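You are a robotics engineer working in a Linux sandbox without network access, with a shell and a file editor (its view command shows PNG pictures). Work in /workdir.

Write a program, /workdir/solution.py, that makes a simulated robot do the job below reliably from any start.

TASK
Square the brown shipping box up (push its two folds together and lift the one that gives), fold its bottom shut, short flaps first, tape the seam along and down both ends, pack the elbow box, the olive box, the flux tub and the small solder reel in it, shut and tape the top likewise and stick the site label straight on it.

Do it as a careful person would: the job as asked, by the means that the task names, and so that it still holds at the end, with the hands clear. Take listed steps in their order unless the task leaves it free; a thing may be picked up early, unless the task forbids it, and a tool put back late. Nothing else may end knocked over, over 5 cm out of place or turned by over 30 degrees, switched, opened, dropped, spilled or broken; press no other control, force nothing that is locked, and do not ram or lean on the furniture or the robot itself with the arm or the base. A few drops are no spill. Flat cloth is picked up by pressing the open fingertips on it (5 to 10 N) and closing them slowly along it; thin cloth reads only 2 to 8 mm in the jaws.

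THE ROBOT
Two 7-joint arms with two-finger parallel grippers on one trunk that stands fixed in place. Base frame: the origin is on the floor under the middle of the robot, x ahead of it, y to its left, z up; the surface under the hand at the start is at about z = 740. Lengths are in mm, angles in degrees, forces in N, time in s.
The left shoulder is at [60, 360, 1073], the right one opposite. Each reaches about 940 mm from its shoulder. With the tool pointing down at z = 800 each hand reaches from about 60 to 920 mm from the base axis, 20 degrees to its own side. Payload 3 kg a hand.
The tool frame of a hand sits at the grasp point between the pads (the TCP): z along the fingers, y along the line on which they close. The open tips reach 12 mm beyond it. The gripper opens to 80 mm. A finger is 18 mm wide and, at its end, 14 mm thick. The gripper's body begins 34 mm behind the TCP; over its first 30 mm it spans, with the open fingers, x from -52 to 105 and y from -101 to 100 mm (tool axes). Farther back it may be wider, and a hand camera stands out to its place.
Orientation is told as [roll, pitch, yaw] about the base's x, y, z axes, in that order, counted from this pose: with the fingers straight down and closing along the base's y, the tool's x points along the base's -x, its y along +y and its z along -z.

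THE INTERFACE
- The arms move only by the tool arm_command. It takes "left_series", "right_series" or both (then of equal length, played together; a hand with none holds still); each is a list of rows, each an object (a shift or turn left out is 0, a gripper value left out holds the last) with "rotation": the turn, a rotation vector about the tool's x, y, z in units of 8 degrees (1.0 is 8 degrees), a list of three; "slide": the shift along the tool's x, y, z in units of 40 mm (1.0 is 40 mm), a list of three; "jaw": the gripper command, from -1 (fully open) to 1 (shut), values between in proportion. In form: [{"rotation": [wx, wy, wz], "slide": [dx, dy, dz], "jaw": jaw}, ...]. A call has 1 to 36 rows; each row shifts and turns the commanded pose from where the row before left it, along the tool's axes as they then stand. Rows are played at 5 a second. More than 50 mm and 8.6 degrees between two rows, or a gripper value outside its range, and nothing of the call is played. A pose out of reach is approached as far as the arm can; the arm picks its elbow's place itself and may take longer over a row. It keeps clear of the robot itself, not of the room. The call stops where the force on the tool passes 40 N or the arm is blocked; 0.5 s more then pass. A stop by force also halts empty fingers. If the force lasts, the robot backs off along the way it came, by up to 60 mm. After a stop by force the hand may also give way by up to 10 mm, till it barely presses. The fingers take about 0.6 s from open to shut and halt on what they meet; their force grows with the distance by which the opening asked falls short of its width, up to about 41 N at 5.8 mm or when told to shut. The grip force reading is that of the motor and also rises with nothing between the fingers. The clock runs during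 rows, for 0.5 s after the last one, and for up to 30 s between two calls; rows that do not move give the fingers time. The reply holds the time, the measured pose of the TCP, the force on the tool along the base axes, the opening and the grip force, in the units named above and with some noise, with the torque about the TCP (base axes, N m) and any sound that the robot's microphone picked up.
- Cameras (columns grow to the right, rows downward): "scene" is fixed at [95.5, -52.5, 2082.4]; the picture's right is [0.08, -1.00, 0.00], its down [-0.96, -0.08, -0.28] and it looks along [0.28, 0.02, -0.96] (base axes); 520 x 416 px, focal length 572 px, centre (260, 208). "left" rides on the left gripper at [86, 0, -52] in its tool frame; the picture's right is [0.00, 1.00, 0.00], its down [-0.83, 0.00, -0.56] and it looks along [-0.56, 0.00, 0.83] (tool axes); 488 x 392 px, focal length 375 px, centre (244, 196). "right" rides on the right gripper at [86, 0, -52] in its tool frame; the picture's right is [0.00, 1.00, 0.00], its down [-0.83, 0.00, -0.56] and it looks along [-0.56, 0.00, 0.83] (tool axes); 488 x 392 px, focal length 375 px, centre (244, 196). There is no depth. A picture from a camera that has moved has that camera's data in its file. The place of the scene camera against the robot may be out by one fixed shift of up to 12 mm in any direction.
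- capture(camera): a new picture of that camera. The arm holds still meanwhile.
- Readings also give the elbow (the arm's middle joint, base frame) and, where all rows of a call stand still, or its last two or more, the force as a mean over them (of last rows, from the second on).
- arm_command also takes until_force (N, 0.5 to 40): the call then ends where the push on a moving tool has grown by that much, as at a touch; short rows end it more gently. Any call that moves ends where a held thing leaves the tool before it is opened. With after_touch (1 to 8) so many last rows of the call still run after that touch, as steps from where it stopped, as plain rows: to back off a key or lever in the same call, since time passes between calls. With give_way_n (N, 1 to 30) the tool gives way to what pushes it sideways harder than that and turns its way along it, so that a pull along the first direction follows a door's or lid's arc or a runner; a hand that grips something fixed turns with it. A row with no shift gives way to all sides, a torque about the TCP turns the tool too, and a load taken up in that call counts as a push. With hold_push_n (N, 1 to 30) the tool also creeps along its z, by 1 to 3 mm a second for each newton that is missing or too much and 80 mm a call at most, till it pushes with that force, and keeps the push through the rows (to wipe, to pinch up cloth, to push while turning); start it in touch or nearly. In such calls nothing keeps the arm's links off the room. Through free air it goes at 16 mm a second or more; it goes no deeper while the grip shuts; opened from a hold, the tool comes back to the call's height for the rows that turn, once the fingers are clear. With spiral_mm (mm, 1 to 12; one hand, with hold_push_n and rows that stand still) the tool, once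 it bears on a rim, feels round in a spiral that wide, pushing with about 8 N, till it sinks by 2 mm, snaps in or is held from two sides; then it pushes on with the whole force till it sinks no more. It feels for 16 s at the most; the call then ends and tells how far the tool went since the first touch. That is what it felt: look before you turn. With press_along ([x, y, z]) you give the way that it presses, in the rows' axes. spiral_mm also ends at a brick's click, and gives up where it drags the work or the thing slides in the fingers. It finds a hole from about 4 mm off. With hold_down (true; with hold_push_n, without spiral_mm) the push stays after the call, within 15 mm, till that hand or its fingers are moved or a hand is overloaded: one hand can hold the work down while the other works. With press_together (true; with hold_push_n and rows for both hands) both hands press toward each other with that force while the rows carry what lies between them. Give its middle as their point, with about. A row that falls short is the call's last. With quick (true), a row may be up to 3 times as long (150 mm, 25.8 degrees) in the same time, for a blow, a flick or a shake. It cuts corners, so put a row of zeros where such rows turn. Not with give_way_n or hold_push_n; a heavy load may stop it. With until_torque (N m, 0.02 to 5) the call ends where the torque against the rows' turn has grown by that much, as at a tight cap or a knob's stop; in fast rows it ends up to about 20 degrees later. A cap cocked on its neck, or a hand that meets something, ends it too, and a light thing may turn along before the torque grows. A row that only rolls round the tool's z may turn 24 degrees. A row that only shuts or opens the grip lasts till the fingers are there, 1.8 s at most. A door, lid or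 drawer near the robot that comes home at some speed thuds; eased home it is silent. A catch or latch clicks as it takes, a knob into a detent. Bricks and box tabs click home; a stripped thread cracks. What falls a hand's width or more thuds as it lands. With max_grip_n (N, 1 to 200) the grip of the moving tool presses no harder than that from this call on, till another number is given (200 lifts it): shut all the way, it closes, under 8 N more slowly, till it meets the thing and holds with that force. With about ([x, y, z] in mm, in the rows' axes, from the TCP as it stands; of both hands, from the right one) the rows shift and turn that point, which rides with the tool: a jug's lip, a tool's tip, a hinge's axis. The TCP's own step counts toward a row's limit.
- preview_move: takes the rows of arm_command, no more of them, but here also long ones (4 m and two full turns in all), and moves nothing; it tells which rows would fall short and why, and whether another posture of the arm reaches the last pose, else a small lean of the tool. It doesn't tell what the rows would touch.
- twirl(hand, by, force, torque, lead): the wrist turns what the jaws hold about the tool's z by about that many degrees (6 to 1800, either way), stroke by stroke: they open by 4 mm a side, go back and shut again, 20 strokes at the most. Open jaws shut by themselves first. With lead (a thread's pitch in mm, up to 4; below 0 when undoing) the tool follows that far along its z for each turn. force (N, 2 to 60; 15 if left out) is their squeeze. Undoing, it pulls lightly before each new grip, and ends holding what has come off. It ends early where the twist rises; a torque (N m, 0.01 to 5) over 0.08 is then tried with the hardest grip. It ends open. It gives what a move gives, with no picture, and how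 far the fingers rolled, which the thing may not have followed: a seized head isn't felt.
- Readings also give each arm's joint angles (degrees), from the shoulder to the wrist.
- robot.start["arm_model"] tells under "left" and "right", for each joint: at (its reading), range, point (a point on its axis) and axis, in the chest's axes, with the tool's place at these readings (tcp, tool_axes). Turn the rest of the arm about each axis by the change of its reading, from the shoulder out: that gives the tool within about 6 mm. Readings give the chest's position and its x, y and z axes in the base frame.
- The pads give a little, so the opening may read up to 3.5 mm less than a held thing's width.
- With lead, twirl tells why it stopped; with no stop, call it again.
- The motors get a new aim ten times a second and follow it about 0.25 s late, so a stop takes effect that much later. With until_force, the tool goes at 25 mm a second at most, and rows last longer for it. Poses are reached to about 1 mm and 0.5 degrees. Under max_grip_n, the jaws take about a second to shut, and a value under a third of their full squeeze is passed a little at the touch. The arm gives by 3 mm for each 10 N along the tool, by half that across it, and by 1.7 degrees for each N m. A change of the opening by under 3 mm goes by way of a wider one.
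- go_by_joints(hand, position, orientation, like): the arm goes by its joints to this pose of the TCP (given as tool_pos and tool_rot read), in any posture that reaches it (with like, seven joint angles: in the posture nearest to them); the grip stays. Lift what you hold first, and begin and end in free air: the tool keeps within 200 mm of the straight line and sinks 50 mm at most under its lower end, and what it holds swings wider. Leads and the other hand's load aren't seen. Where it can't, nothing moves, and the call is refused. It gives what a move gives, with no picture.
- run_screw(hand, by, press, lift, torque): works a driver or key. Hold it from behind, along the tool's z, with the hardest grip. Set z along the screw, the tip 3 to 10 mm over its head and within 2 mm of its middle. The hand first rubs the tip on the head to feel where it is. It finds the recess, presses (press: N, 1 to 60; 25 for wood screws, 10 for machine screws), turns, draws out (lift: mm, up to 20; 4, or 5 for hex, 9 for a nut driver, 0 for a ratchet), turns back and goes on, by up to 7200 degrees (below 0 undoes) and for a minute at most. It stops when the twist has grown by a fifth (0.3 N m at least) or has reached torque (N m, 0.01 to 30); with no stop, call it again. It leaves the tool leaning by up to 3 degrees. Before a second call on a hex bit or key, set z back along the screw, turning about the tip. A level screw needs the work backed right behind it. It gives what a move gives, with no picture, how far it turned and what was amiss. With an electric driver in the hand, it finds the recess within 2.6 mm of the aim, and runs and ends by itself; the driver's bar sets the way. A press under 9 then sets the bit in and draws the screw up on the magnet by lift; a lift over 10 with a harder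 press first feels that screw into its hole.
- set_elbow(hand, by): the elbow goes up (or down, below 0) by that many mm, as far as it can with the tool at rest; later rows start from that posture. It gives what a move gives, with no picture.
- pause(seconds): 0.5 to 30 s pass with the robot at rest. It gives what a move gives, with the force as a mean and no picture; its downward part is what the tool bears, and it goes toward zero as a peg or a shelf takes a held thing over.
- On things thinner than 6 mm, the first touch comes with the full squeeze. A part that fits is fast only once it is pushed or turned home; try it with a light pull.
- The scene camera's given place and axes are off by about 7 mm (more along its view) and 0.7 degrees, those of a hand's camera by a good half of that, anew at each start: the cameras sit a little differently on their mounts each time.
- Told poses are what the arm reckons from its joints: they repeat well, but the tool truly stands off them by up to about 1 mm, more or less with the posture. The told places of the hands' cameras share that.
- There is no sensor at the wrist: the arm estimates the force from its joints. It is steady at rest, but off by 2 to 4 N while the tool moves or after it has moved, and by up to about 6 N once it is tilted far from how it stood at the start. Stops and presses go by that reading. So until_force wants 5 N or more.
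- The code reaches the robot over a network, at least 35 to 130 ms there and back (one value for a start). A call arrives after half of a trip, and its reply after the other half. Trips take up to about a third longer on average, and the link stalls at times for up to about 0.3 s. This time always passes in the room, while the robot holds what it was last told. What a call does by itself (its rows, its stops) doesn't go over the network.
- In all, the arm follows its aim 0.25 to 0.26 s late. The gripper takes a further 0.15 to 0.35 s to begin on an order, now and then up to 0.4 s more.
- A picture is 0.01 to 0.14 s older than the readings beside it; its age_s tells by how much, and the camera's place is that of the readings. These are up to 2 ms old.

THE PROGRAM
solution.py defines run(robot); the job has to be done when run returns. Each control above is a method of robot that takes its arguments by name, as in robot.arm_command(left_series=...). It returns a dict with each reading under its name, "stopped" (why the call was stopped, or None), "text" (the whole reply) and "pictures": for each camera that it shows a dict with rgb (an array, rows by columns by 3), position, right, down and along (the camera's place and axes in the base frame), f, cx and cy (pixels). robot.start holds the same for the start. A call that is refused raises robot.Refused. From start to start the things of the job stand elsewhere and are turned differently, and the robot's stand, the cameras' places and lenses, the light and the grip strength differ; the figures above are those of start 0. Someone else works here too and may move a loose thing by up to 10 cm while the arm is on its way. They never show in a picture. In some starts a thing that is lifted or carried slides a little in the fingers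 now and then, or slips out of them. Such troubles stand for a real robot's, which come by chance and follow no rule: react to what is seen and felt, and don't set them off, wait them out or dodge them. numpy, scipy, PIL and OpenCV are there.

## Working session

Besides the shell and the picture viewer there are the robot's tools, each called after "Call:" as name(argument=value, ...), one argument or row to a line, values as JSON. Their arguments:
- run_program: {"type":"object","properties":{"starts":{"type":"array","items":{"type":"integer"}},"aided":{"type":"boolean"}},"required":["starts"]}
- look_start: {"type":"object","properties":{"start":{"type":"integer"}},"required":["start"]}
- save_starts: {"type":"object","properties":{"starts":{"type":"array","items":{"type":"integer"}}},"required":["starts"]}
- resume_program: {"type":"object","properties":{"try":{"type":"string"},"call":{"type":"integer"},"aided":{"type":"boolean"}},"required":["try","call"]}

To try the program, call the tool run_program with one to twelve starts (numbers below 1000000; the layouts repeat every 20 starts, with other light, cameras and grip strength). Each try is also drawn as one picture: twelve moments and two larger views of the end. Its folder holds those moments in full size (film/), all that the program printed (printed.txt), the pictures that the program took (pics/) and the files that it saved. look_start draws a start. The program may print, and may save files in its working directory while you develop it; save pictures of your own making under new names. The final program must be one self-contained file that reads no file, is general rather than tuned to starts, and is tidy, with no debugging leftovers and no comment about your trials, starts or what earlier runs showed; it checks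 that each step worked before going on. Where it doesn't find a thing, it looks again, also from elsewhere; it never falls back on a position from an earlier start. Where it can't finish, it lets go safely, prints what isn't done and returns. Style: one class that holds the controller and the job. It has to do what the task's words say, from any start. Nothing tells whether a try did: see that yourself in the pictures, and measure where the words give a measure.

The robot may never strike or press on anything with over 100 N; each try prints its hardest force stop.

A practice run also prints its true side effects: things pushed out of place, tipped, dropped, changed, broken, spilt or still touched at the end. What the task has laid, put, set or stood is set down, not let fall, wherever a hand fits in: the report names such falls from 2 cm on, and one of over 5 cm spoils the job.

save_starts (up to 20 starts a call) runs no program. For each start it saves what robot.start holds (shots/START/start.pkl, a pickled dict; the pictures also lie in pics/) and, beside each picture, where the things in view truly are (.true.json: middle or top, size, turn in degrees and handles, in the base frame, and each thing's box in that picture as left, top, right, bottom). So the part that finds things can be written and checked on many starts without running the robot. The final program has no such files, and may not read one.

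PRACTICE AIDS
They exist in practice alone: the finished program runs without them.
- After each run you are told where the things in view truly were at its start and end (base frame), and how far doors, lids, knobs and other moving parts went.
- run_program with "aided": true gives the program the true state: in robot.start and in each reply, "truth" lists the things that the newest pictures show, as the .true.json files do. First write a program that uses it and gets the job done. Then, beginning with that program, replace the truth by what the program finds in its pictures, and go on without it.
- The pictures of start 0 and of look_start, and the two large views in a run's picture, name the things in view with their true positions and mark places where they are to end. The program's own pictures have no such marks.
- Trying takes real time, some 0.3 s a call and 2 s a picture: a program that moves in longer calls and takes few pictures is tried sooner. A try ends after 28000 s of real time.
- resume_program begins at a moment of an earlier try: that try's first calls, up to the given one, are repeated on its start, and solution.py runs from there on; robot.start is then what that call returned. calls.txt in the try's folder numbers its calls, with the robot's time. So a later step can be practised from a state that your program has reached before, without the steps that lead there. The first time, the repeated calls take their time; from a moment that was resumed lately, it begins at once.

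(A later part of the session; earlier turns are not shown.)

```bash
cd /workdir; ls; ls dev; cat b.sh; wc -l dev/p*.py dev/harness.py; cat dev/p1.py
```

```text
__pycache__
b.sh
dev
mk.sh
mont.py
pics
runs
shots
solution.py
start0
v
base.py
c1.py
c2.py
c3.py
c4.py
caps.py
col.py
col2.py
e1.py
harness.py
ik.py
k1.py
k2.py
k3.py
k4.py
k5.py
k6.py
k6b.py
k7.py
kin.py
layouts.py
ortho.py
p1.py
p2.py
p9.py
tp.py
#!/bin/bash
# ./b.sh final | ./b.sh [LAST] [run_dir_prefix stage]   (V=1 for forces)
cd /workdir; cat dev/p[1-9].py > solution.py
[ "$1" = final ] && exit
S=None
if [ -n "$2" ]; then f=$(ls runs/$2*/state$3.pkl runs/$2*/*/state$3.pkl 2>/dev/null | head -1); S="'$(base64 -w0 $f)'"; python3 -c "import pickle;print('$f call',pickle.load(open('$f','rb'))[1])"; fi
{ echo "LAST=${1:-99}; VERBOSE=${V:-0}; STATE=$S"; cat dev/harness.py; [ -n "$X" ] && cat $X; } >> solution.py
python3 -m py_compile solution.py
  463 dev/p1.py
  147 dev/p2.py
   18 dev/p9.py
   51 dev/harness.py
  679 total
"""Sets up a shipping box, packs it, tapes it shut and labels it.

Lengths are in mm and angles in degrees. A pose is a pair (position, axes). A place on the table is
[x, y, yaw]. At the box, v points across it away from the robot and u along its seam to the right.
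"""
import math

import cv2
import numpy as np
from scipy.optimize import minimize
from scipy.spatial.transform import Rotation

HANDS = ('left', 'right')
UP = np.array([0.0, 0.0, 1.0])
FINGERS_DOWN = np.diag([-1.0, 1.0, -1.0])
SHOULDER = {'left': (60, 360), 'right': (60, -360)}
HOME = {'left': (450, 300, 1150), 'right': (450, -500, 1150)}
CAMERA_IN_TOOL = (86, 0, -52)
TABLE = 740.0
SAFE_HEIGHT = 1120.0

LONG, SHORT, WALL, FLAP, CARD = 240.0, 170.0, 101.0, 86.0, 3.5
HALF_U, HALF_V = LONG / 2 + CARD, SHORT / 2 + CARD
RIM_INVERTED, RIM_UPRIGHT = TABLE + FLAP + WALL, TABLE + CARD + WALL

# The gun as it lies: x towards its nose, z up, from the middle of its outline.
GUN_LEVEL = 769.0
GUN_GRIP = (-127.0, -17.5, 0.0)
GUN_ROLLER = (141.0, -50.0, 0.0)
ROLLER_RADIUS = 12.6
TAIL = 55.0

TRAY_FLOOR = 744.0
# name: length, width, height, colour of the top, place across the box, the item that it stands on
ITEMS = {
    'elbow box': (76, 48, 40, 'blue', 40, None),
    'olive box': (54, 40, 32, 'yellow', -32, None),
    'flux tub': (52, 52, 40, 'red', 38, 'elbow box'),
    'small solder reel': (52, 52, 30, 'green', -32, 'olive box'),
}
LABEL_LENGTH, LABEL_WIDTH, LABEL_LEVEL = 114.0, 76.0, 815.0


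class Trouble(Exception):
    """A step did not go as it should."""


def vec(*values):
    return np.array(values, float)


def sind(angle):
    return math.sin(math.radians(angle))


def cosd(angle):
    return math.cos(math.radians(angle))


def wrap(angle, period=360):
    return (angle + period / 2) % period - period / 2


def turned(axis, angle):
    return Rotation.from_rotvec(np.asarray(axis, float) * math.radians(angle)).as_matrix()


def tool_axes(along, camera_side):
    """The axes of a tool whose fingers point one way while its camera stands out to another."""
    z = along / np.linalg.norm(along)
    x = camera_side - (camera_side @ z) * z
    x = x / np.linalg.norm(x)
    return np.column_stack([x, np.cross(z, x), z])


def touching(point, axes, spot):
    """The pose that brings a spot of the tool to a point."""
    return point - axes @ vec(*spot), axes


def shifted(pose, shift):
    return pose[0] + shift, pose[1]


def box_frame(place, height):
    """The middle of a place at some height, with its directions u and v."""
    v = vec(cosd(place[2]), sind(place[2]), 0)
    return vec(place[0], place[1], height), np.cross(v, UP), v


def block(xs, ys, zs):
    return np.array([(x, y, z) for x in xs for y in ys for z in zs], float)


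def drum(x, y, radius, zs):
    return np.array([(x + radius * cosd(a), y + radius * sind(a), z) for a in range(0, 360, 15) for z in zs])


def carton(quarters, bottom, top):
    """The squared box on the table as a shape.

    It has been rolled away from the robot by so many quarter turns from upright; bottom and top
    are the angles by which its (short, long) flaps are folded in.
    """
    plates = []
    for reach, span, order, kind in ((HALF_U, HALF_V, [1, 0, 2], 0), (HALF_V, HALF_U, [0, 1, 2], 1)):
        for side in (1, -1):
            plates.append(block([side * reach], [-span, span], [-WALL / 2, WALL / 2])[:, order])
            for end, angle in ((-1, bottom[kind]), (1, top[kind])):
                hinge = WALL / 2 + CARD * sind(angle)
                edges = ((reach, hinge), (reach - FLAP * sind(angle), hinge + FLAP * cosd(angle)))
                plates.append(np.array([(side * a, b, end * z) for a, z in edges for b in (-span, span)])[:, order])
    plates = np.array(plates) @ turned((0, 1, 0), 90 * quarters).T
    return {'brown': list(plates + UP * (TABLE - plates[..., 2].min()))}


def item_top(name, level=TRAY_FLOOR):
    length, width, height, colour = ITEMS[name][:4]
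    z = [level + height]
    if length == width:
        return {colour: [drum(0, 0, width / 2, z)]}
    ends = [-length / 2, length / 2]
    return {colour: [block(ends, [1, width / 2], z)], 'white': [block(ends, [-width / 2, 1], z)]}


def label_sheet(level):
    return {'white': [block([-LABEL_LENGTH / 2, LABEL_LENGTH / 2], [-LABEL_WIDTH / 2, LABEL_WIDTH / 2], [level])]}


# A shape names, for each colour, the convex pieces that show it.
FLAT_BOX = {'brown': [block([-136, 136], [-205, 205], [TABLE + 8])]}
LYING_GUN = {'red': [drum(33, 9, 38, [797]), block([-153, -24], [-28, -7], [754, 785])]}


class Packer:
    def __init__(self, robot):
        self.robot = robot
        self.readings = {}
        self.sounds = ''
        self.note(robot.start)
        self.aim = {hand: self.pose(hand) for hand in HANDS}
        self.mount_error = {hand: np.zeros(3) for hand in HANDS}
        self.colour_cast = {hand: np.zeros(2) for hand in HANDS}
        self.box = None
        self.gun = None
        self.label = None
        self.items = {}
        self.lying_place = None
        self.work_place = None
        self.roller_in_tool = None
        self.gun_in_tool = None

    # ---------------------------------------------------------------- moving

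    def note(self, reply):
        self.readings.update(reply)
        self.sounds += ' '.join(line for line in reply['text'].splitlines() if line.startswith('heard'))
        return reply

    def pose(self, hand):
        turn = Rotation.from_euler('xyz', self.readings[hand + '_tool_rot'], degrees=True).as_matrix()
        return vec(*self.readings[hand + '_tool_pos']), turn @ FINGERS_DOWN

    def force(self, hand):
        return vec(*self.readings[hand + '_ft_force'])

    def opening(self, hand):
        return self.readings[hand + '_finger_gap']

    def pause(self, seconds):
        self.note(self.robot.pause(seconds=seconds))

    def grip(self, hand, gap, squeeze=200):
        rows = [{'jaw': 1 - gap / 40}] + [{}] * 3
        self.note(self.robot.arm_command(**{hand + '_series': rows}, max_grip_n=squeeze))

    def rows_through(self, ways, step, turn):
        """Rows that lead each hand from its commanded pose through its list of poses, in step."""
        rows = {hand: [] for hand in ways}
        at = {hand: self.aim[hand] for hand in ways}
        for k in range(max(map(len, ways.values()))):
            goals = {hand: way[min(k, len(way) - 1)] for hand, way in ways.items()}
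            shifts = {hand: goals[hand][0] - at[hand][0] for hand in ways}
            turns = {hand: Rotation.from_matrix(at[hand][1].T @ goals[hand][1]).as_rotvec() for hand in ways}
            count = math.ceil(max([0.5] + [np.linalg.norm(shifts[hand]) / step for hand in ways]
                                  + [math.degrees(np.linalg.norm(turns[hand])) / turn for hand in ways]))
            for hand in ways:
                for i in range(count):
                    axes = at[hand][1] @ Rotation.from_rotvec(turns[hand] * i / count).as_matrix()
                    rows[hand].append({'slide': (axes.T @ shifts[hand] / count / 40).tolist(),
                                       'rotation': (np.degrees(turns[hand]) / count / 8).tolist()})
            at = goals
        return rows

    def attempt(self, left=None, right=None, step=45, turn=8, gap=None, pressing=False, **options):
        """Moves through lists of poses and tells whether the hands got to the end.

        A hand that is pressing goes on from its commanded pose, a free one from its measured pose.
        """
        ways = {hand: way for hand, way in zip(HANDS, (left, right)) if way}
        if not pressing:
            self.aim.update({hand: self.pose(hand) for hand in ways})
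        rows = self.rows_through(ways, step, turn)
        if gap is not None:
            for series in rows.values():
                series[0]['jaw'] = 1 - gap / 40
        for first in range(0, max(map(len, rows.values())), 36):
            part = {hand + '_series': series[first:first + 36] for hand, series in rows.items()}
            reply = self.note(self.robot.arm_command(**part, **options))
            if reply['stopped'] or 'out of reach' in reply['text']:
                self.aim.update({hand: self.pose(hand) for hand in ways})
                return False
        self.aim.update({hand: way[-1] for hand, way in ways.items()})
        return True

    def move(self, *ways, **options):
        if not self.attempt(*ways, **options):
            raise Trouble(self.readings['stopped'] or 'a pose was out of reach')

    def move_both(self, pairs, **options):
        self.move([pair[0] for pair in pairs], [pair[1] for pair in pairs], **options)

    @staticmethod
    def tilt_and_yaw(hand, axes):
        """Splits an orientation, with the yaw counted within the range of that hand's wrist."""
        hinge = np.cross(-UP, axes[:, 2])
        size = np.linalg.norm(hinge)
        tilt = hinge / max(size, 1e-9) * math.atan2(size, -axes[2, 2])
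        level = Rotation.from_rotvec(-tilt).as_matrix() @ axes @ FINGERS_DOWN
        middle = -75 if hand == 'left' else 75
        return np.append(tilt, middle + wrap(math.degrees(math.atan2(level[1, 0], level[0, 0])) - middle))

    def way_over(self, hand, goal, height):
        """Up to a height, across while the wrist turns the way that it can, and down to a pose."""
        start = self.pose(hand)
        ends = [np.concatenate([pose[0][:2], [max(pose[0][2], height)], self.tilt_and_yaw(hand, pose[1])])
                for pose in (start, goal)]
        return [(at[:3], Rotation.from_rotvec(at[3:6]).as_matrix() @ turned(UP, at[6]) @ FINGERS_DOWN)
                for at in np.linspace(*ends, 7)] + [goal]

    def travel(self, left=None, right=None, height=SAFE_HEIGHT, gap=None):
        goals = {hand: goal for hand, goal in zip(HANDS, (left, right)) if goal}
        if self.attempt(**{hand: self.way_over(hand, goal, height) for hand, goal in goals.items()}, gap=gap):
            return
        if self.readings['stopped']:
            raise Trouble(self.readings['stopped'])
        for hand, goal in goals.items():
            way = self.way_over(hand, goal, height)
            if self.attempt(**{hand: way}):
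                continue
            position, axes = way[-2]
            orientation = Rotation.from_matrix(axes @ FINGERS_DOWN).as_euler('xyz', degrees=True)
            try:
                self.note(self.robot.go_by_joints(hand=hand, position=position.tolist(),
                                                  orientation=orientation.tolist()))
            except self.robot.Refused as refusal:
                raise Trouble(f'the {hand} hand found no way: {refusal}') from refusal
            self.move(**{hand: [goal]})

    def go_home(self, *hands):
        self.travel(**{hand: (vec(*HOME[hand]), FINGERS_DOWN) for hand in hands or HANDS})

    # ---------------------------------------------------------------- seeing

    def calibrate(self, hand, pictures):
        """Reads a camera's colour cast off the table and its mounting error off the open fingertips."""
        rgb = cv2.GaussianBlur(pictures[-1]['rgb'], (0, 0), 1.2) + 4.0
        red, blue = np.log(rgb[..., 0] / rgb[..., 1]), np.log(rgb[..., 2] / rgb[..., 1])
        table = (red < 0.08) & (blue > -0.42) & (red + blue < -0.2) & (rgb[..., 1] > 60)
        if table.mean() > 0.05:
            self.colour_cast[hand] = vec(np.median(red[table]) + 0.13, np.median(blue[table]) + 0.18)
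        bright = np.max([cv2.GaussianBlur(picture['rgb'], (0, 0), 0.8).max(2) for picture in pictures], 0)[270:]
        pads = []
        for corner in (bright[:, :160], bright[:, :-161:-1]):
            dark = (corner < np.median(corner[75:95, 55:75]) + 18).astype(np.uint8)
            parts = cv2.connectedComponents(cv2.morphologyEx(dark, cv2.MORPH_OPEN, np.ones((3, 3))))[1]
            rows, columns = np.nonzero(parts == np.median(parts[75:95, 55:75]))
            if not len(rows) or rows.min() == 0 or columns.max() > 135:
                return
            pads.append((columns.max(), rows.min() + 270))
        (left_reach, left_top), (right_reach, right_top) = pads
        if abs(left_top - right_top) < 7:
            focal, middle_x, middle_y = (pictures[-1][key] for key in ('f', 'cx', 'cy'))
            depth = focal * 80 / (2 * middle_x - left_reach - right_reach - 1)
            self.mount_error[hand] = vec((right_reach - left_reach) / 2 * depth / focal,
                                         32.2 - ((left_top + right_top) / 2 - middle_y) * depth / focal,
                                         101.7 - depth)

    def capture(self, hand):
        return self.robot.capture(camera=hand)['pictures'][hand]

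    def develop(self, hand, picture):
        """A picture with its camera's corrected place and, for each colour, how surely each pixel has it."""
        axes = np.column_stack([picture[key] for key in ('right', 'down', 'along')])
        rgb = cv2.GaussianBlur(picture['rgb'], (0, 0), 0.8).astype(np.float32) + 4
        red = np.log(rgb[..., 0] / rgb[..., 1]) - self.colour_cast[hand][0]
        blue = np.log(rgb[..., 2] / rgb[..., 1]) - self.colour_cast[hand][1]
        value = rgb.max(2) / np.percentile(rgb.max(2), 99.5)

        def surely(*margins):
            return np.clip(np.min(margins, 0), -1, 1).astype(np.float32)

        plain = 4 - np.hypot(red, blue) / 0.07
        colours = {
            'brown': surely((red - 0.06) / 0.08, (-0.27 - blue) / 0.07, (0.85 - red) / 0.1),
            'tape': surely((red - blue - 1.0) / 0.12, (-0.5 - blue) / 0.1),
            'table': surely((-0.02 - red) / 0.05, (-0.06 - blue) / 0.05, (red + 0.4) / 0.1),
            'red': surely((red - 0.4) / 0.2, (blue + 0.35) / 0.15),
            'blue': surely((blue - red - 0.4) / 0.2, blue / 0.05, (value - 0.55) / 0.1),
            'yellow': surely((-0.35 - blue) / 0.15, (0.14 - red) / 0.06, (value - 0.6) / 0.1),
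            'green': surely((-0.36 - red) / 0.12, (0.05 - blue) / 0.1),
            'white': surely((value - 0.82) / 0.08, plain),
        }
        for name in ('blue', 'yellow', 'white'):
            colours[name] = cv2.morphologyEx(colours[name], cv2.MORPH_CLOSE, np.ones((7, 7)))
        return {'position': vec(*picture['position']) + axes @ self.mount_error[hand], 'axes': axes,
                'focal': picture['f'], 'middle': vec(picture['cx'], picture['cy']) - 0.5, 'colours': colours}

    def look(self, hand):
        return self.develop(hand, self.capture(hand))

    @staticmethod
    def viewpoint(hand, point, distance, slant=19):
        """The pose from which a hand's camera sees a point from the side of that arm's shoulder."""
        azimuth = math.degrees(math.atan2(point[1] - SHOULDER[hand][1], point[0] - SHOULDER[hand][0]))
        axes = turned(UP, azimuth) @ turned((0, 1, 0), 15) @ FINGERS_DOWN
        sight = turned(UP, azimuth) @ vec(sind(slant), 0, -cosd(slant))
        return touching(point - sight * distance, axes, CAMERA_IN_TOOL)

    @staticmethod
    def pixels(view, points):
        seen = (points - view['position']) @ view['axes']
        return view['middle'] + view['focal'] * seen[..., :2] / np.maximum(seen[..., 2:], 1)

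    @staticmethod
    def on_level(view, pixels, level):
        rays = np.column_stack([(pixels - view['middle']) / view['focal'], np.ones(len(pixels))]) @ view['axes'].T
        return view['position'] + rays * ((level - view['position'][2]) / np.minimum(rays[:, 2:], -0.05))

    def overlap(self, view, shape, origin, axes):
        """The sum of a picture's agreement with a shape over the shape's pixels, and their number."""
        total = count = 0
        for colour, pieces in shape.items():
            mask = np.zeros(view['colours'][colour].shape, np.uint8)
            for piece in pieces:
                corners = np.clip(self.pixels(view, piece @ axes.T + origin), -4000, 4000)
                cv2.fillConvexPoly(mask, cv2.convexHull(np.round(corners * 16).astype(np.int32)), 1, shift=4)
            area = cv2.countNonZero(mask)
            total += cv2.mean(view['colours'][colour], mask)[0] * area
            count += area
        return total, count

    def agreement(self, view, shape, place):
        return self.overlap(view, shape, vec(place[0], place[1], 0), turned(UP, place[2]))

    @staticmethod
    def climb(gain, start, steps):
        for scale in (1.0, 0.4):
            simplex = np.vstack([start, start + np.diag(steps) * scale])
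            start = minimize(lambda x: -gain(x), start, method='Nelder-Mead',
                             options={'initial_simplex': simplex, 'xatol': 0.1, 'fatol': 1e9, 'maxfev': 150}).x
        return start

    def fit(self, view, shape, guess):
        """The place near a guess where a shape agrees best with a picture, and how well (1 at best)."""
        place = self.climb(lambda p: self.agreement(view, shape, p)[0], vec(*guess), (8, 8, 5))
        total, count = self.agreement(view, shape, place)
        return place, total / max(count, 200)

    def spot(self, view, shape, yaws, least=0.6):
        """Searches a whole picture for a shape, from the patches that have its first piece's colour and size."""
        colour, pieces = next(iter(shape.items()))
        single = colour != 'brown'
        corners = pieces[0] if single else np.vstack(pieces)
        size = cv2.contourArea(cv2.convexHull(corners[:, :2].astype(np.float32)))
        level, middle = corners[:, 2].max(), corners.mean(0)
        mask = cv2.morphologyEx((view['colours'][colour] > 0).astype(np.uint8), cv2.MORPH_OPEN, np.ones((3, 3)))
        best, quality = None, least
        for outline in cv2.findContours(mask, cv2.RETR_EXTERNAL, cv2.CHAIN_APPROX_SIMPLE)[0]:
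            patch = cv2.convexHull(self.on_level(view, outline[:, 0], level)[:, :2].astype(np.float32))
            if not 0.45 < cv2.contourArea(patch) / size < (1.9 if single else 4):
                continue
            centre = vec(*cv2.minAreaRect(patch)[0], 0)
            guesses = [np.append((centre - turned(UP, yaw) @ middle)[:2], yaw) for yaw in yaws]
            place, match = self.fit(view, shape, max(guesses, key=lambda p: self.agreement(view, shape, p)[0]))
            if match > quality:
                best, quality = place, match
        return best

    def find(self, name, hand, shape, guess, distance, yaws, slant=19):
        """Looks at where a thing is expected, and round about if it is not there, and returns its place."""
        level = max(piece[:, 2].max() for pieces in shape.values() for piece in pieces)
        wide = distance + 120
        places = [(0, 0, distance), (0, 0, wide), (-90, 0, wide), (90, 0, wide), (0, 130, wide), (0, -130, wide)]
        for dx, dy, away in places:
            target = vec(guess[0] + dx, guess[1] + dy, level)
            for _ in range(3):
                try:
                    self.travel(**{hand: self.viewpoint(hand, target, away, slant)}, gap=80)
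                except Trouble:
                    if self.readings['stopped']:
                        raise
                place = self.spot(self.look(hand), shape, yaws)
                if place is None:
                    break
                if away == distance and math.dist(place[:2], target[:2]) < 0.12 * distance:
                    return place
                target, away = vec(place[0], place[1], level), distance
        raise Trouble(f'the {name} was not found')

    def find_box(self, shape, hand='right'):
        self.box = self.find('box', hand, shape, self.box, 370, range(-30, 31, 10))
        return self.box

    def find_gun(self):
        self.gun = self.find('tape gun', 'right', LYING_GUN, self.gun, 420, range(-60, 61, 8))
        self.gun[2] = wrap(self.gun[2])

    def find_item(self, name):
        self.items[name] = self.find(name, 'left', item_top(name), self.items[name], 330, range(0, 360, 15), 6)
        return self.items[name]

    def survey(self):
        """Looks the table over, and chooses where to lay the squared box and where to work on it."""
        axes = turned((0, 1, 0), 15) @ FINGERS_DOWN
        sought = {'box': (FLAT_BOX, range(-40, 41, 10)), 'tape gun': (LYING_GUN, range(-60, 61, 8)),
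                  'label': (label_sheet(LABEL_LEVEL), range(-40, 41, 10))}
        sought.update({name: (item_top(name), range(0, 360, 15)) for name in ITEMS})
        rounds = (((330, 150), (330, -470)), ((440, 260), (380, -230)), ((470, 40), (480, -480)),
                  ((330, 330), (520, -230)), ((380, 40), (400, -650)))
        pictures = {hand: [self.robot.start['pictures'][hand]] for hand in HANDS}
        found, edges = {}, []
        for number, cameras in enumerate(rounds):
            self.travel(*(touching(vec(x, y, 1270), axes, CAMERA_IN_TOOL) for x, y in cameras), gap=80)
            for hand in HANDS:
                pictures[hand].append(self.capture(hand))
                self.calibrate(hand, pictures[hand])
                view = self.develop(hand, pictures[hand][-1])
                if number == 0:
                    rows = np.nonzero((view['colours']['table'][:, 120:-120] > 0).mean(1) > 0.3)[0]
                    edges += [self.on_level(view, np.array([[view['middle'][0], row]]), TABLE)[0, 0] for row in rows[:1]]
                for name, (shape, yaws) in sought.items():
                    if name not in found and (hand == 'right') == (name in ('box', 'tape gun')):
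                        place = self.spot(view, shape, yaws)
                        if place is not None:
                            found[name] = place
            if number and len(found) == len(sought):
                break
        else:
            raise Trouble('not found: ' + ', '.join(name for name in sought if name not in found))
        self.box, self.gun, self.label = found['box'], found['tape gun'], found['label']
        self.items = {name: found[name] for name in ITEMS}
        x = max([490.0] + [edge + 115 for edge in edges])
        beside = [place[1] - 65 for place in self.items.values()]
        beside += [corner[1] for corner in self.feeder_outline() if corner[0] < x + 180]
        y = float(np.clip(min(beside) - HALF_U - 35, -200, -160))
        self.work_place = vec(x, y, 0)
        self.lying_place = vec(x, np.clip(self.box[1], -240, -130), 0)

    def feeder_outline(self):
        corners = np.array([(a, b, 0) for a in np.linspace(-57, 86, 6) for b in (-60, 60)])
        return (corners @ turned(UP, self.label[2]).T)[:, :2] + self.label[:2]
```

```bash
cd /workdir; cat dev/p2.py dev/p9.py dev/harness.py; cat dev/tp.py
```

```text
    # ---------------------------------------------------------------- squaring and turning the box

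    @staticmethod
    def on_folds(place, opened, lift, squeeze, leans, slope=None):
        """Both hands at the two folds of the tube.

        Its wall creases are opened by an angle, its lower crease is lifted off the table, and its lower
        long wall has a slope (by default the one that keeps the folds level).
        """
        middle, u, _ = box_frame(place, TABLE + 4 + lift)
        if slope is None:
            slope = math.degrees(math.atan2(SHORT * sind(opened), LONG + SHORT * cosd(opened)))
        left = LONG * (-u * cosd(slope) + UP * sind(slope))
        right = SHORT * (u * cosd(opened - slope) + UP * sind(opened - slope))
        crease = middle - u * ((left + right) @ u) / 2
        inward = squeeze - 3 * sind(min(opened, 90))
        deep = np.interp(opened, (60, 120), (3, -6))
        return (touching(crease + left + u * inward, tool_axes(u * sind(leans[0]) - UP * cosd(leans[0]), -u),
                         (-9, 0, 9.5)),
                touching(crease + right - u * inward, tool_axes(-u * sind(leans[1]) - UP * cosd(leans[1]), u),
                         (-9, 0, deep)))

    def square_up(self):
        """Squeezes the flat box open between its folds, overbends its creases and lays it down square."""
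        self.go_home('left')
        flat = self.box = self.find('box', 'right', FLAT_BOX, self.box, 480, range(-40, 41, 10))

        def held_flat(lift, squeeze):
            return self.on_folds(flat, 2, lift, squeeze, (0, -8), None if lift else 0)

        def opening(angle):
            place = flat + (self.lying_place - flat) * np.clip((angle - 25) / 55, 0, 1)
            leans = (max(np.interp(angle, (20, 80), (0, 22)), 1.05 * angle - 95),
                     np.interp(angle, (20, 60, 100), (-8, 8, 0)))
            return self.on_folds(place, angle, np.interp(angle, (10, 45, 80, 100), (45, 25, 20, 2)),
                                 np.interp(angle, (60, 100), (4, 1)), leans)

        self.travel(*(shifted(pose, UP * 110) for pose in held_flat(0, -9)), gap=50)
        self.move_both([held_flat(0, -9)], step=25)
        self.move_both([held_flat(0, 1.5)], step=4, pressing=True)
        self.move_both([held_flat(45, 1.5), held_flat(45, 3), held_flat(45, 4)], step=10, pressing=True)
        self.move_both([opening(angle) for angle in np.arange(4, 131, 3)], pressing=True)
        self.pause(8)
        laying = ((130, 44, 41, 0), (120, 32, 43, -12), (112, 18, 38, -22), (105, 0, 28, -26), (95, 0, 22, -20),
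                  (85, 0, 15, -10))
        self.move_both([self.on_folds(self.lying_place, angle, 1, 2, leans, slope)
                        for angle, slope, *leans in laying], step=10, pressing=True)
        apart = vec(0, 15, 6)
        self.move([shifted(self.aim['left'], apart), shifted(self.aim['left'], vec(0, 20, 200))],
                  [shifted(self.aim['right'], vec(0, -30, 6)), shifted(self.aim['right'], vec(0, -40, 60))],
                  step=15, pressing=True)
        self.box = self.lying_place
        self.go_home('left')
        self.find_box(carton(1, (0, 0), (0, 0)))

    def quarter_turn(self, quarters, bottom, goal, spot, first, leans, gap):
        """Clamps the box by its end walls and rolls it a quarter turn away from the robot onto a new place.

        The fingers take hold at a spot (v, z) from the middle of the end walls. The cameras stand out
        towards the robot by the angle first at the start, and the tools lean out from the walls' normals.
        """
        start = self.box
        corners = np.vstack(carton(quarters, bottom, (0, 0))['brown'])
        corners -= UP * corners[:4, 2].mean()

        def clamp(angle, lift, half):
            share = np.clip((angle - 15) / 65, 0, 1)
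            roll = turned((0, 1, 0), angle)
            middle, u, v = box_frame(start + (goal - start) * share, TABLE + lift - (corners @ roll.T)[:, 2].min())
            across, _, high = roll @ vec(spot[0], 0, spot[1])
            camera_side = UP * cosd(first - angle) - v * sind(first - angle)
            lean = np.interp(angle, (0, 90), leans)
            return [touching(middle + v * across + UP * high - side * u * half,
                             tool_axes(side * u * cosd(lean) - camera_side * sind(lean), camera_side), (-9, 0, 12))
                    for side in (1, -1)]

        tight = HALF_U - 4
        self.travel(*clamp(0, 130, 150), gap=gap)
        self.move_both([clamp(0, 0, 150)], step=30)
        self.move_both([clamp(0, 0, HALF_U + 4)], step=10)
        self.move_both([clamp(0, 0, tight)], step=3, pressing=True)
        self.move_both([clamp(0, 20, tight)] + [clamp(angle, 20, tight) for angle in range(5, 91, 5)],
                       step=20, pressing=True)
        self.move_both([clamp(90, -1, tight)], step=5, pressing=True)
        self.pause(2)
        self.move_both([clamp(90, -1, HALF_U + 4)], step=3, pressing=True)
        self.move_both([clamp(90, 0, 150), clamp(90, 130, 160)], step=25)
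        self.box = goal
        self.go_home()
        self.find_box(carton(quarters + 1, bottom, (0, 0)))

    def turn_bottom_up(self):
        self.quarter_turn(1, (0, 0), self.work_place, (15, 50), 45, (28, 28), 50)

    def turn_upright(self):
        self.find_box(carton(2, (90, 90), (0, 0)))
        self.quarter_turn(2, (90, 90), self.lying_place, (-50, 15), 45, (28, 28), 50)
        self.quarter_turn(3, (90, 90), self.work_place, (-38, 60), 90, (10, 28), 36)

    # ---------------------------------------------------------------- flaps

    def on_short_flaps(self, rim, angle, lift=0):
        """Both open hands with their inner fingers on the outside of the short flaps."""
        middle, u, v = box_frame(self.box, rim - 4)
        radius = np.interp(angle, (0, 15, 90, 105), (75, 72, 36, 34))
        inward = radius * sind(angle) - CARD * cosd(angle) - np.interp(angle, (80, 100), (52, 42))
        height = radius * cosd(angle) + CARD * sind(angle) + 12 + lift
        return [(middle - side * u * (LONG / 2 - inward) + UP * height, tool_axes(-UP, -v)) for side in (1, -1)]

    def on_long_flaps(self, rim, angle, lift=0, inside=False):
        """Both shut hands on the long flaps, the left one on the far flap."""
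        middle, u, v = box_frame(self.box, rim)
        radius = np.interp(angle, (0, 90), (72, 60))
        inward = radius * sind(angle) + (12 if inside else -12 - CARD * cosd(angle))
        height = radius * cosd(angle) + (0 if inside else CARD * sind(angle)) + lift
        return [touching(middle + side * (v * (SHORT / 2 - inward) - u * (45 + lift / 2)) + UP * height,
                         tool_axes(side * u * sind(20) - UP * cosd(20), -side * u), (9, 0, 12)) for side in (1, -1)]

    def fold_flaps(self, rim, long_flaps_at):
        """Overbends the short flaps so that they stay down, then folds the long ones over them."""
        for overbend in (156, 162, 166):
            self.travel(*self.on_short_flaps(rim, -15, 50), gap=80)
            self.move_both([self.on_short_flaps(rim, -15)], step=25)
            self.move_both([self.on_short_flaps(rim, angle) for angle in [*range(0, 150, 15), overbend]],
                           step=15, pressing=True)
            self.pause(10)
            self.move_both([self.on_short_flaps(rim, 125), self.on_short_flaps(rim, 90, 10),
                            self.on_short_flaps(rim, 90, 130)], step=25, pressing=True)
            first = long_flaps_at - 14
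            self.travel(*self.on_long_flaps(rim, first, 50), gap=0)
            self.move_both([self.on_long_flaps(rim, angle) for angle in np.arange(first, 1, 7)], step=20)
            if self.attempt(*zip(*(self.on_long_flaps(rim, angle) for angle in (10, 20, 30, 40))),
                            pressing=True, until_force=15):
                break
            self.move_both([self.on_long_flaps(rim, first), self.on_long_flaps(rim, first, 60)], step=20)
        else:
            raise Trouble('the long flaps catch on the short ones')
        self.move_both([self.on_long_flaps(rim, angle) for angle in (50, 60, 75, 88, 93)], step=15, pressing=True)
        self.pause(10)
        self.move_both([self.on_long_flaps(rim, 60), self.on_long_flaps(rim, 30), self.on_long_flaps(rim, 20, 60)],
                       step=20, pressing=True)
        self.go_home()

    def fold_bottom(self):
        self.fold_flaps(RIM_INVERTED, 0)
        self.find_box(carton(2, (88, 52), (0, 0)))

    # ---------------------------------------------------------------- the job

    def steps(self):
        return [('find the things', self.survey), ('square the box up', self.square_up),
                ('turn its bottom up', self.turn_bottom_up), ('fold its bottom shut', self.fold_bottom)]

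    def work(self):
        steps = self.steps()
        for number, (_, step) in enumerate(steps):
            try:
                step()
            except (Trouble, self.robot.Refused) as trouble:
                print(f'Stopped: {trouble}. Not done:', ', '.join(name for name, _ in steps[number:]))
                return


def run(robot):
    Packer(robot).work()

# ======== development harness ========
import pickle, base64, sys, traceback
np.set_printoptions(suppress=True, precision=1, linewidth=200)
class Counted:
    def __init__(s, r): s.r = r; s.n = 0; s.start = r.start; s.Refused = r.Refused
    def __getattr__(s, k):
        def f(**kw):
            s.n += 1; return getattr(s.r, k)(**kw)
        return f
class Dev(Packer):
    truth = {}
    def where(s): return [f'{f.name}:{f.lineno}' for f in traceback.extract_stack() if f.name not in ('where', 'attempt', 'move', 'move_both', 'note', 'log')][-1]
    def log(s, *a): print(f'[{s.robot.n} {s.where()}]', *a)
    def note(s, reply):
        super().note(reply)
        for l in reply['text'].splitlines():
            if l.startswith('heard') or 'leant' in l or 'out of reach' in l: s.log(l[:260])
        if reply.get('stopped'): s.log('STOP', reply['stopped'][:110], s.pose('left')[0], s.pose('right')[0])
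        for h in HANDS:
            q = np.array(reply.get(h + '_joint angles', [0, 0, 0, 90, 0, 90, 0]))
            m = np.minimum(q - vec(-164, -99, -164, 6, -164, -33, -209), vec(164, 99, 164, 174, 164, 179, 119) - q).min()
            if m < 8 and np.abs(q - getattr(s, 'q' + h, 0)).max() > 8: s.log('LIMIT', h, q); setattr(s, 'q' + h, q)
        return reply
    def attempt(s, *a, **k):
        r = super().attempt(*a, **k)
        if k.get('pressing') and VERBOSE: s.log('F', s.force('left'), s.force('right'), s.opening('left'), s.opening('right'))
        return r
    def capture(s, hand):
        r = s.robot.capture(camera=hand); s.truth = {t['name'].replace('brown shipping ', ''): t for t in r.get('truth') or []}
        return r['pictures'][hand]
    def find(s, name, *a, **k):
        p = super().find(name, *a, **k); T = s.truth
        ang = ' '.join(''.join(w[0] for w in k.split()[1:]) + '=%.0f' % v['now'] for k, v in sorted(T.items()) if 'now' in v and abs(v['now']) > 0.6) if name == 'box' else ''
        t = T.get('box inside' if name == 'box' else name, {})
        print(f'[{s.robot.n}] found', name, p, 'true', t.get('top', t.get('centre')), t.get('yaw'), ang); return p
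    def work(s):
        steps = s.steps(); first = 0
        if STATE:
            first, s.robot.n, state = pickle.loads(base64.b64decode(STATE)); s.__dict__.update(state)
        for i, (name, step) in list(enumerate(steps + [('end', None)]))[first:]:
            state = {k: v for k, v in s.__dict__.items() if k not in ('robot', 'readings', 'truth')}
            pickle.dump((i, s.robot.n, state), open(f'state{i}.pkl', 'wb'))
            if step is None or i > LAST: break
            print(f'== {i} {name} (call {s.robot.n})')
            try: step()
            except (Trouble, s.robot.Refused) as e:
                print('TROUBLE', e, [f'{f.name}:{f.lineno}' for f in traceback.extract_tb(e.__traceback__)][1:-1]); return
            if i == 0: print('box', s.box, 'gun', s.gun, 'label', s.label, 'work', s.work_place, s.lying_place, 'mount', *s.mount_error.values())
def run(robot):
    Dev(Counted(robot)).work()
v = A(cosd(5.5), sind(5.5), 0); u = np.cross(v, UP); C = A(438, -119.5, 930.5); T = u
om = 92; GT = np.column_stack([A(-cosd(om), 0, sind(om)), A(0, 1, 0), A(-sind(om), 0, -cosd(om))]); RO = A(4.7, 16.6, 134.3) + GT @ A(141, -50, 1)
def gp(s, h, gam):
    gx = -UP * cosd(gam) + T * sind(gam); gy = -T * cosd(gam) - UP * sind(gam)
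    R = np.column_stack([gx, gy, np.cross(gx, gy)]) @ GT.T
    return C + T * s + UP * h - R @ RO, R
def hold(h, d=55, t=40, az=45, back=0):
    w = u * cosd(az) + v * sind(az)
    R = frame(w * sind(t) - UP * cosd(t), UP)
    return C + u * d + UP * h - w * back - R @ A(-9, 0, 12), R
def roller(c):
    p, R = c.pose('right'); q = p + R @ RO - C
    return A(q @ T, q @ UP, q @ v)
```

```bash
cd /workdir; cat dev/e1.py; ls runs; ls runs/036_start0 runs/036_start0/film; cat runs/036_start0/printed.txt
```

```text
import json
def run(robot):
    c = Ctl(robot)
    def cam(p, pitch=0, yaw=0):
        R = rpy(0, pitch, yaw); return p - R @ A(86, 0, -52), R
    c.path(left=[cam(A(330, 130, 1270), 15)], right=[cam(A(330, -440, 1270), 15)], gap=80)
    c.cap('left'); c.cap('right'); c.cap('scene')
    T = c.truth
    t = T.get('box inside'); a = t['yaw']; e = A(cosd(a), sind(a), 0); f = np.cross(UP, e); M = np.array(t['top']) + f * 45 + e * 85
    c.path(left=[cam(A(330, 330, 1270), 15)], right=[cam(A(M[0] - 150, M[1], 1250), 15)]); c.cap('right')
    g = T['red tape gun']; G = np.array(g['centre']); P = np.array(T['order tray']['centre'])
    c.path(left=[cam(A(P[0] - 70, P[1], 1110), 20)], right=[cam(A(G[0] - 90, G[1], 1130), 20)]); c.cap('left'); c.cap('right')
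    L = np.array(T['site label']['centre'])
    c.path(left=[cam(A(L[0] - 140, L[1], 1060), 5)]); c.cap('left')
    json.dump(T, open('truth.json', 'w'))
002_start9
003_start9
004_start9
005_start9
006_start9
007_start9
008_start9
009_start9
010_start9
011_start9
012_start9
013_start9
014_start9
015_start9
016_start9
017_start9
018_start9
019_start9
020_start9
021_start9
022_start9
023_start9
024_start9
025_start9
026_start9
027_start9
028_start9
029_start9
030_start9
031_start9
032_start9
033_start9
034_start9
035_start0
035_start1
036_start0
runs/036_start0:
calls.txt
film
film.png
pics
printed.txt
solution.py
state0.pkl
state1.pkl
state2.pkl
state3.pkl
state4.pkl

runs/036_start0/film:
00_0s.png
01_17s.png
02_29s.png
03_45s.png
04_59s.png
05_65s.png
06_79s.png
07_86s.png
08_103s.png
09_127s.png
10_141s.png
11_152s.png
== 0 find the things (call 0)
box [ 453.7 -216.2   16.8] gun [ 526.9 -548.3   -9.6] label [592.7  61.3 -18.2] work [ 490.  -181.1    0. ] [ 490.  -216.2    0. ] mount [-0.6  0.8 -4.4] [-1.2 -2.1  2.3]
== 1 square the box up (call 6)
[9] found box [ 452.8 -218.    16.9] true [384.0, -153.0, 828.0] -73.0 bw=178 lw=2
[12 square_up:503] F [-1.5  2.9  0.2] [ 1.5 -2.1  1.3] 50.0 50.0
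[13 square_up:504] F [-3.   9.  -1.2] [  4.  -10.4  -2.1] 50.0 50.0
[15 square_up:505] F [0.8 8.7 3.9] [ 0.9 -2.1  4.2] 50.0 50.0
[17 square_up:509] F [ 1.3 -3.9  4. ] [0.6 1.6 4.8] 50.0 50.0
[18 square_up:512] F [ 1.8 -0.3 -1.4] [ 1.1 -0.4 -0.7] 50.0 50.0
[23] found box [ 490.1 -317.4    0.2] true None None bw=98 lw=82 rw=82
== 2 turn its bottom up (call 23)
[27 quarter_turn:544] F [-2.9 27.1  6.3] [  2.4 -24.5  -1.7] 49.9 50.2
[28 quarter_turn:545] F [ 1.4 22.4 -3.1] [ -0.1 -22.4  -2.3] 49.9 50.0
[29 quarter_turn:547] F [-7.  26.  18.8] [  0.7 -25.7  -0.3] 49.9 50.0
[31 quarter_turn:549] F [-0.3  9.4 15.4] [ 1.1 -9.6 -1. ] 49.9 50.0
[33 travel:243] left hand out of reach, approached as far as the arm can: row 5 (row 5: joint 7 at its end (1 is at the shoulder); short by 6.0 mm and 4.0 degrees)
[33 travel:243] LIMIT left [ 22.6  10.6  -3.4 111.2  72.4  80.7 118.8]
[34 travel:249] left hand out of reach, approached as far as the arm can: row 2 (row 2: joint 7 at its end (1 is at the shoulder); short by 8.0 mm and 6.0 degrees)
[34 travel:249] LIMIT left [ 32.5  11.  -14.3 111.1  74.   82.6 118.6]
[37 travel:249] right hand out of reach, approached as far as the arm can: row 8 (row 8: joint 7 at its end (1 is at the shoulder); short by 6.0 mm and 7.0 degrees)
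[37 travel:249] LIMIT right [  37.6   91.7 -122.6  104.9   93.5  174.7  118.8]
[41] found box [ 496.5 -177.9    0.2] true [494.0, -181.0, 921.0] -90.0 bw=91 fbf=2 lw=89 rw=89
== 3 fold its bottom shut (call 41)
[44 fold_flaps:587] F [ 0.5 -6.6  3.6] [0.  3.4 3.6] 79.9 79.9
[46 fold_flaps:590] F [-1.2  1.  -0.1] [ 0.1 -0.2 -0.4] 79.9 79.9
[49 fold_flaps:595] F [ 2.1 -1.2  6.5] [-1.3  1.1  6.4] 0.0 0.0
[50 fold_flaps:601] F [-3.7 -1.6  5.5] [ 3.3 -0.1  4.2] 0.0 0.0
[52 fold_flaps:603] F [ 0.  -0.4 -0.6] [0.8 0.  0.5] 0.0 0.0
[55] found box [ 496.1 -172.7    3. ] true [495.0, -174.0, 921.0] -86.0 bbf=52 bw=92 fbf=52 lbf=91 lw=88 rbf=92 rw=88
```

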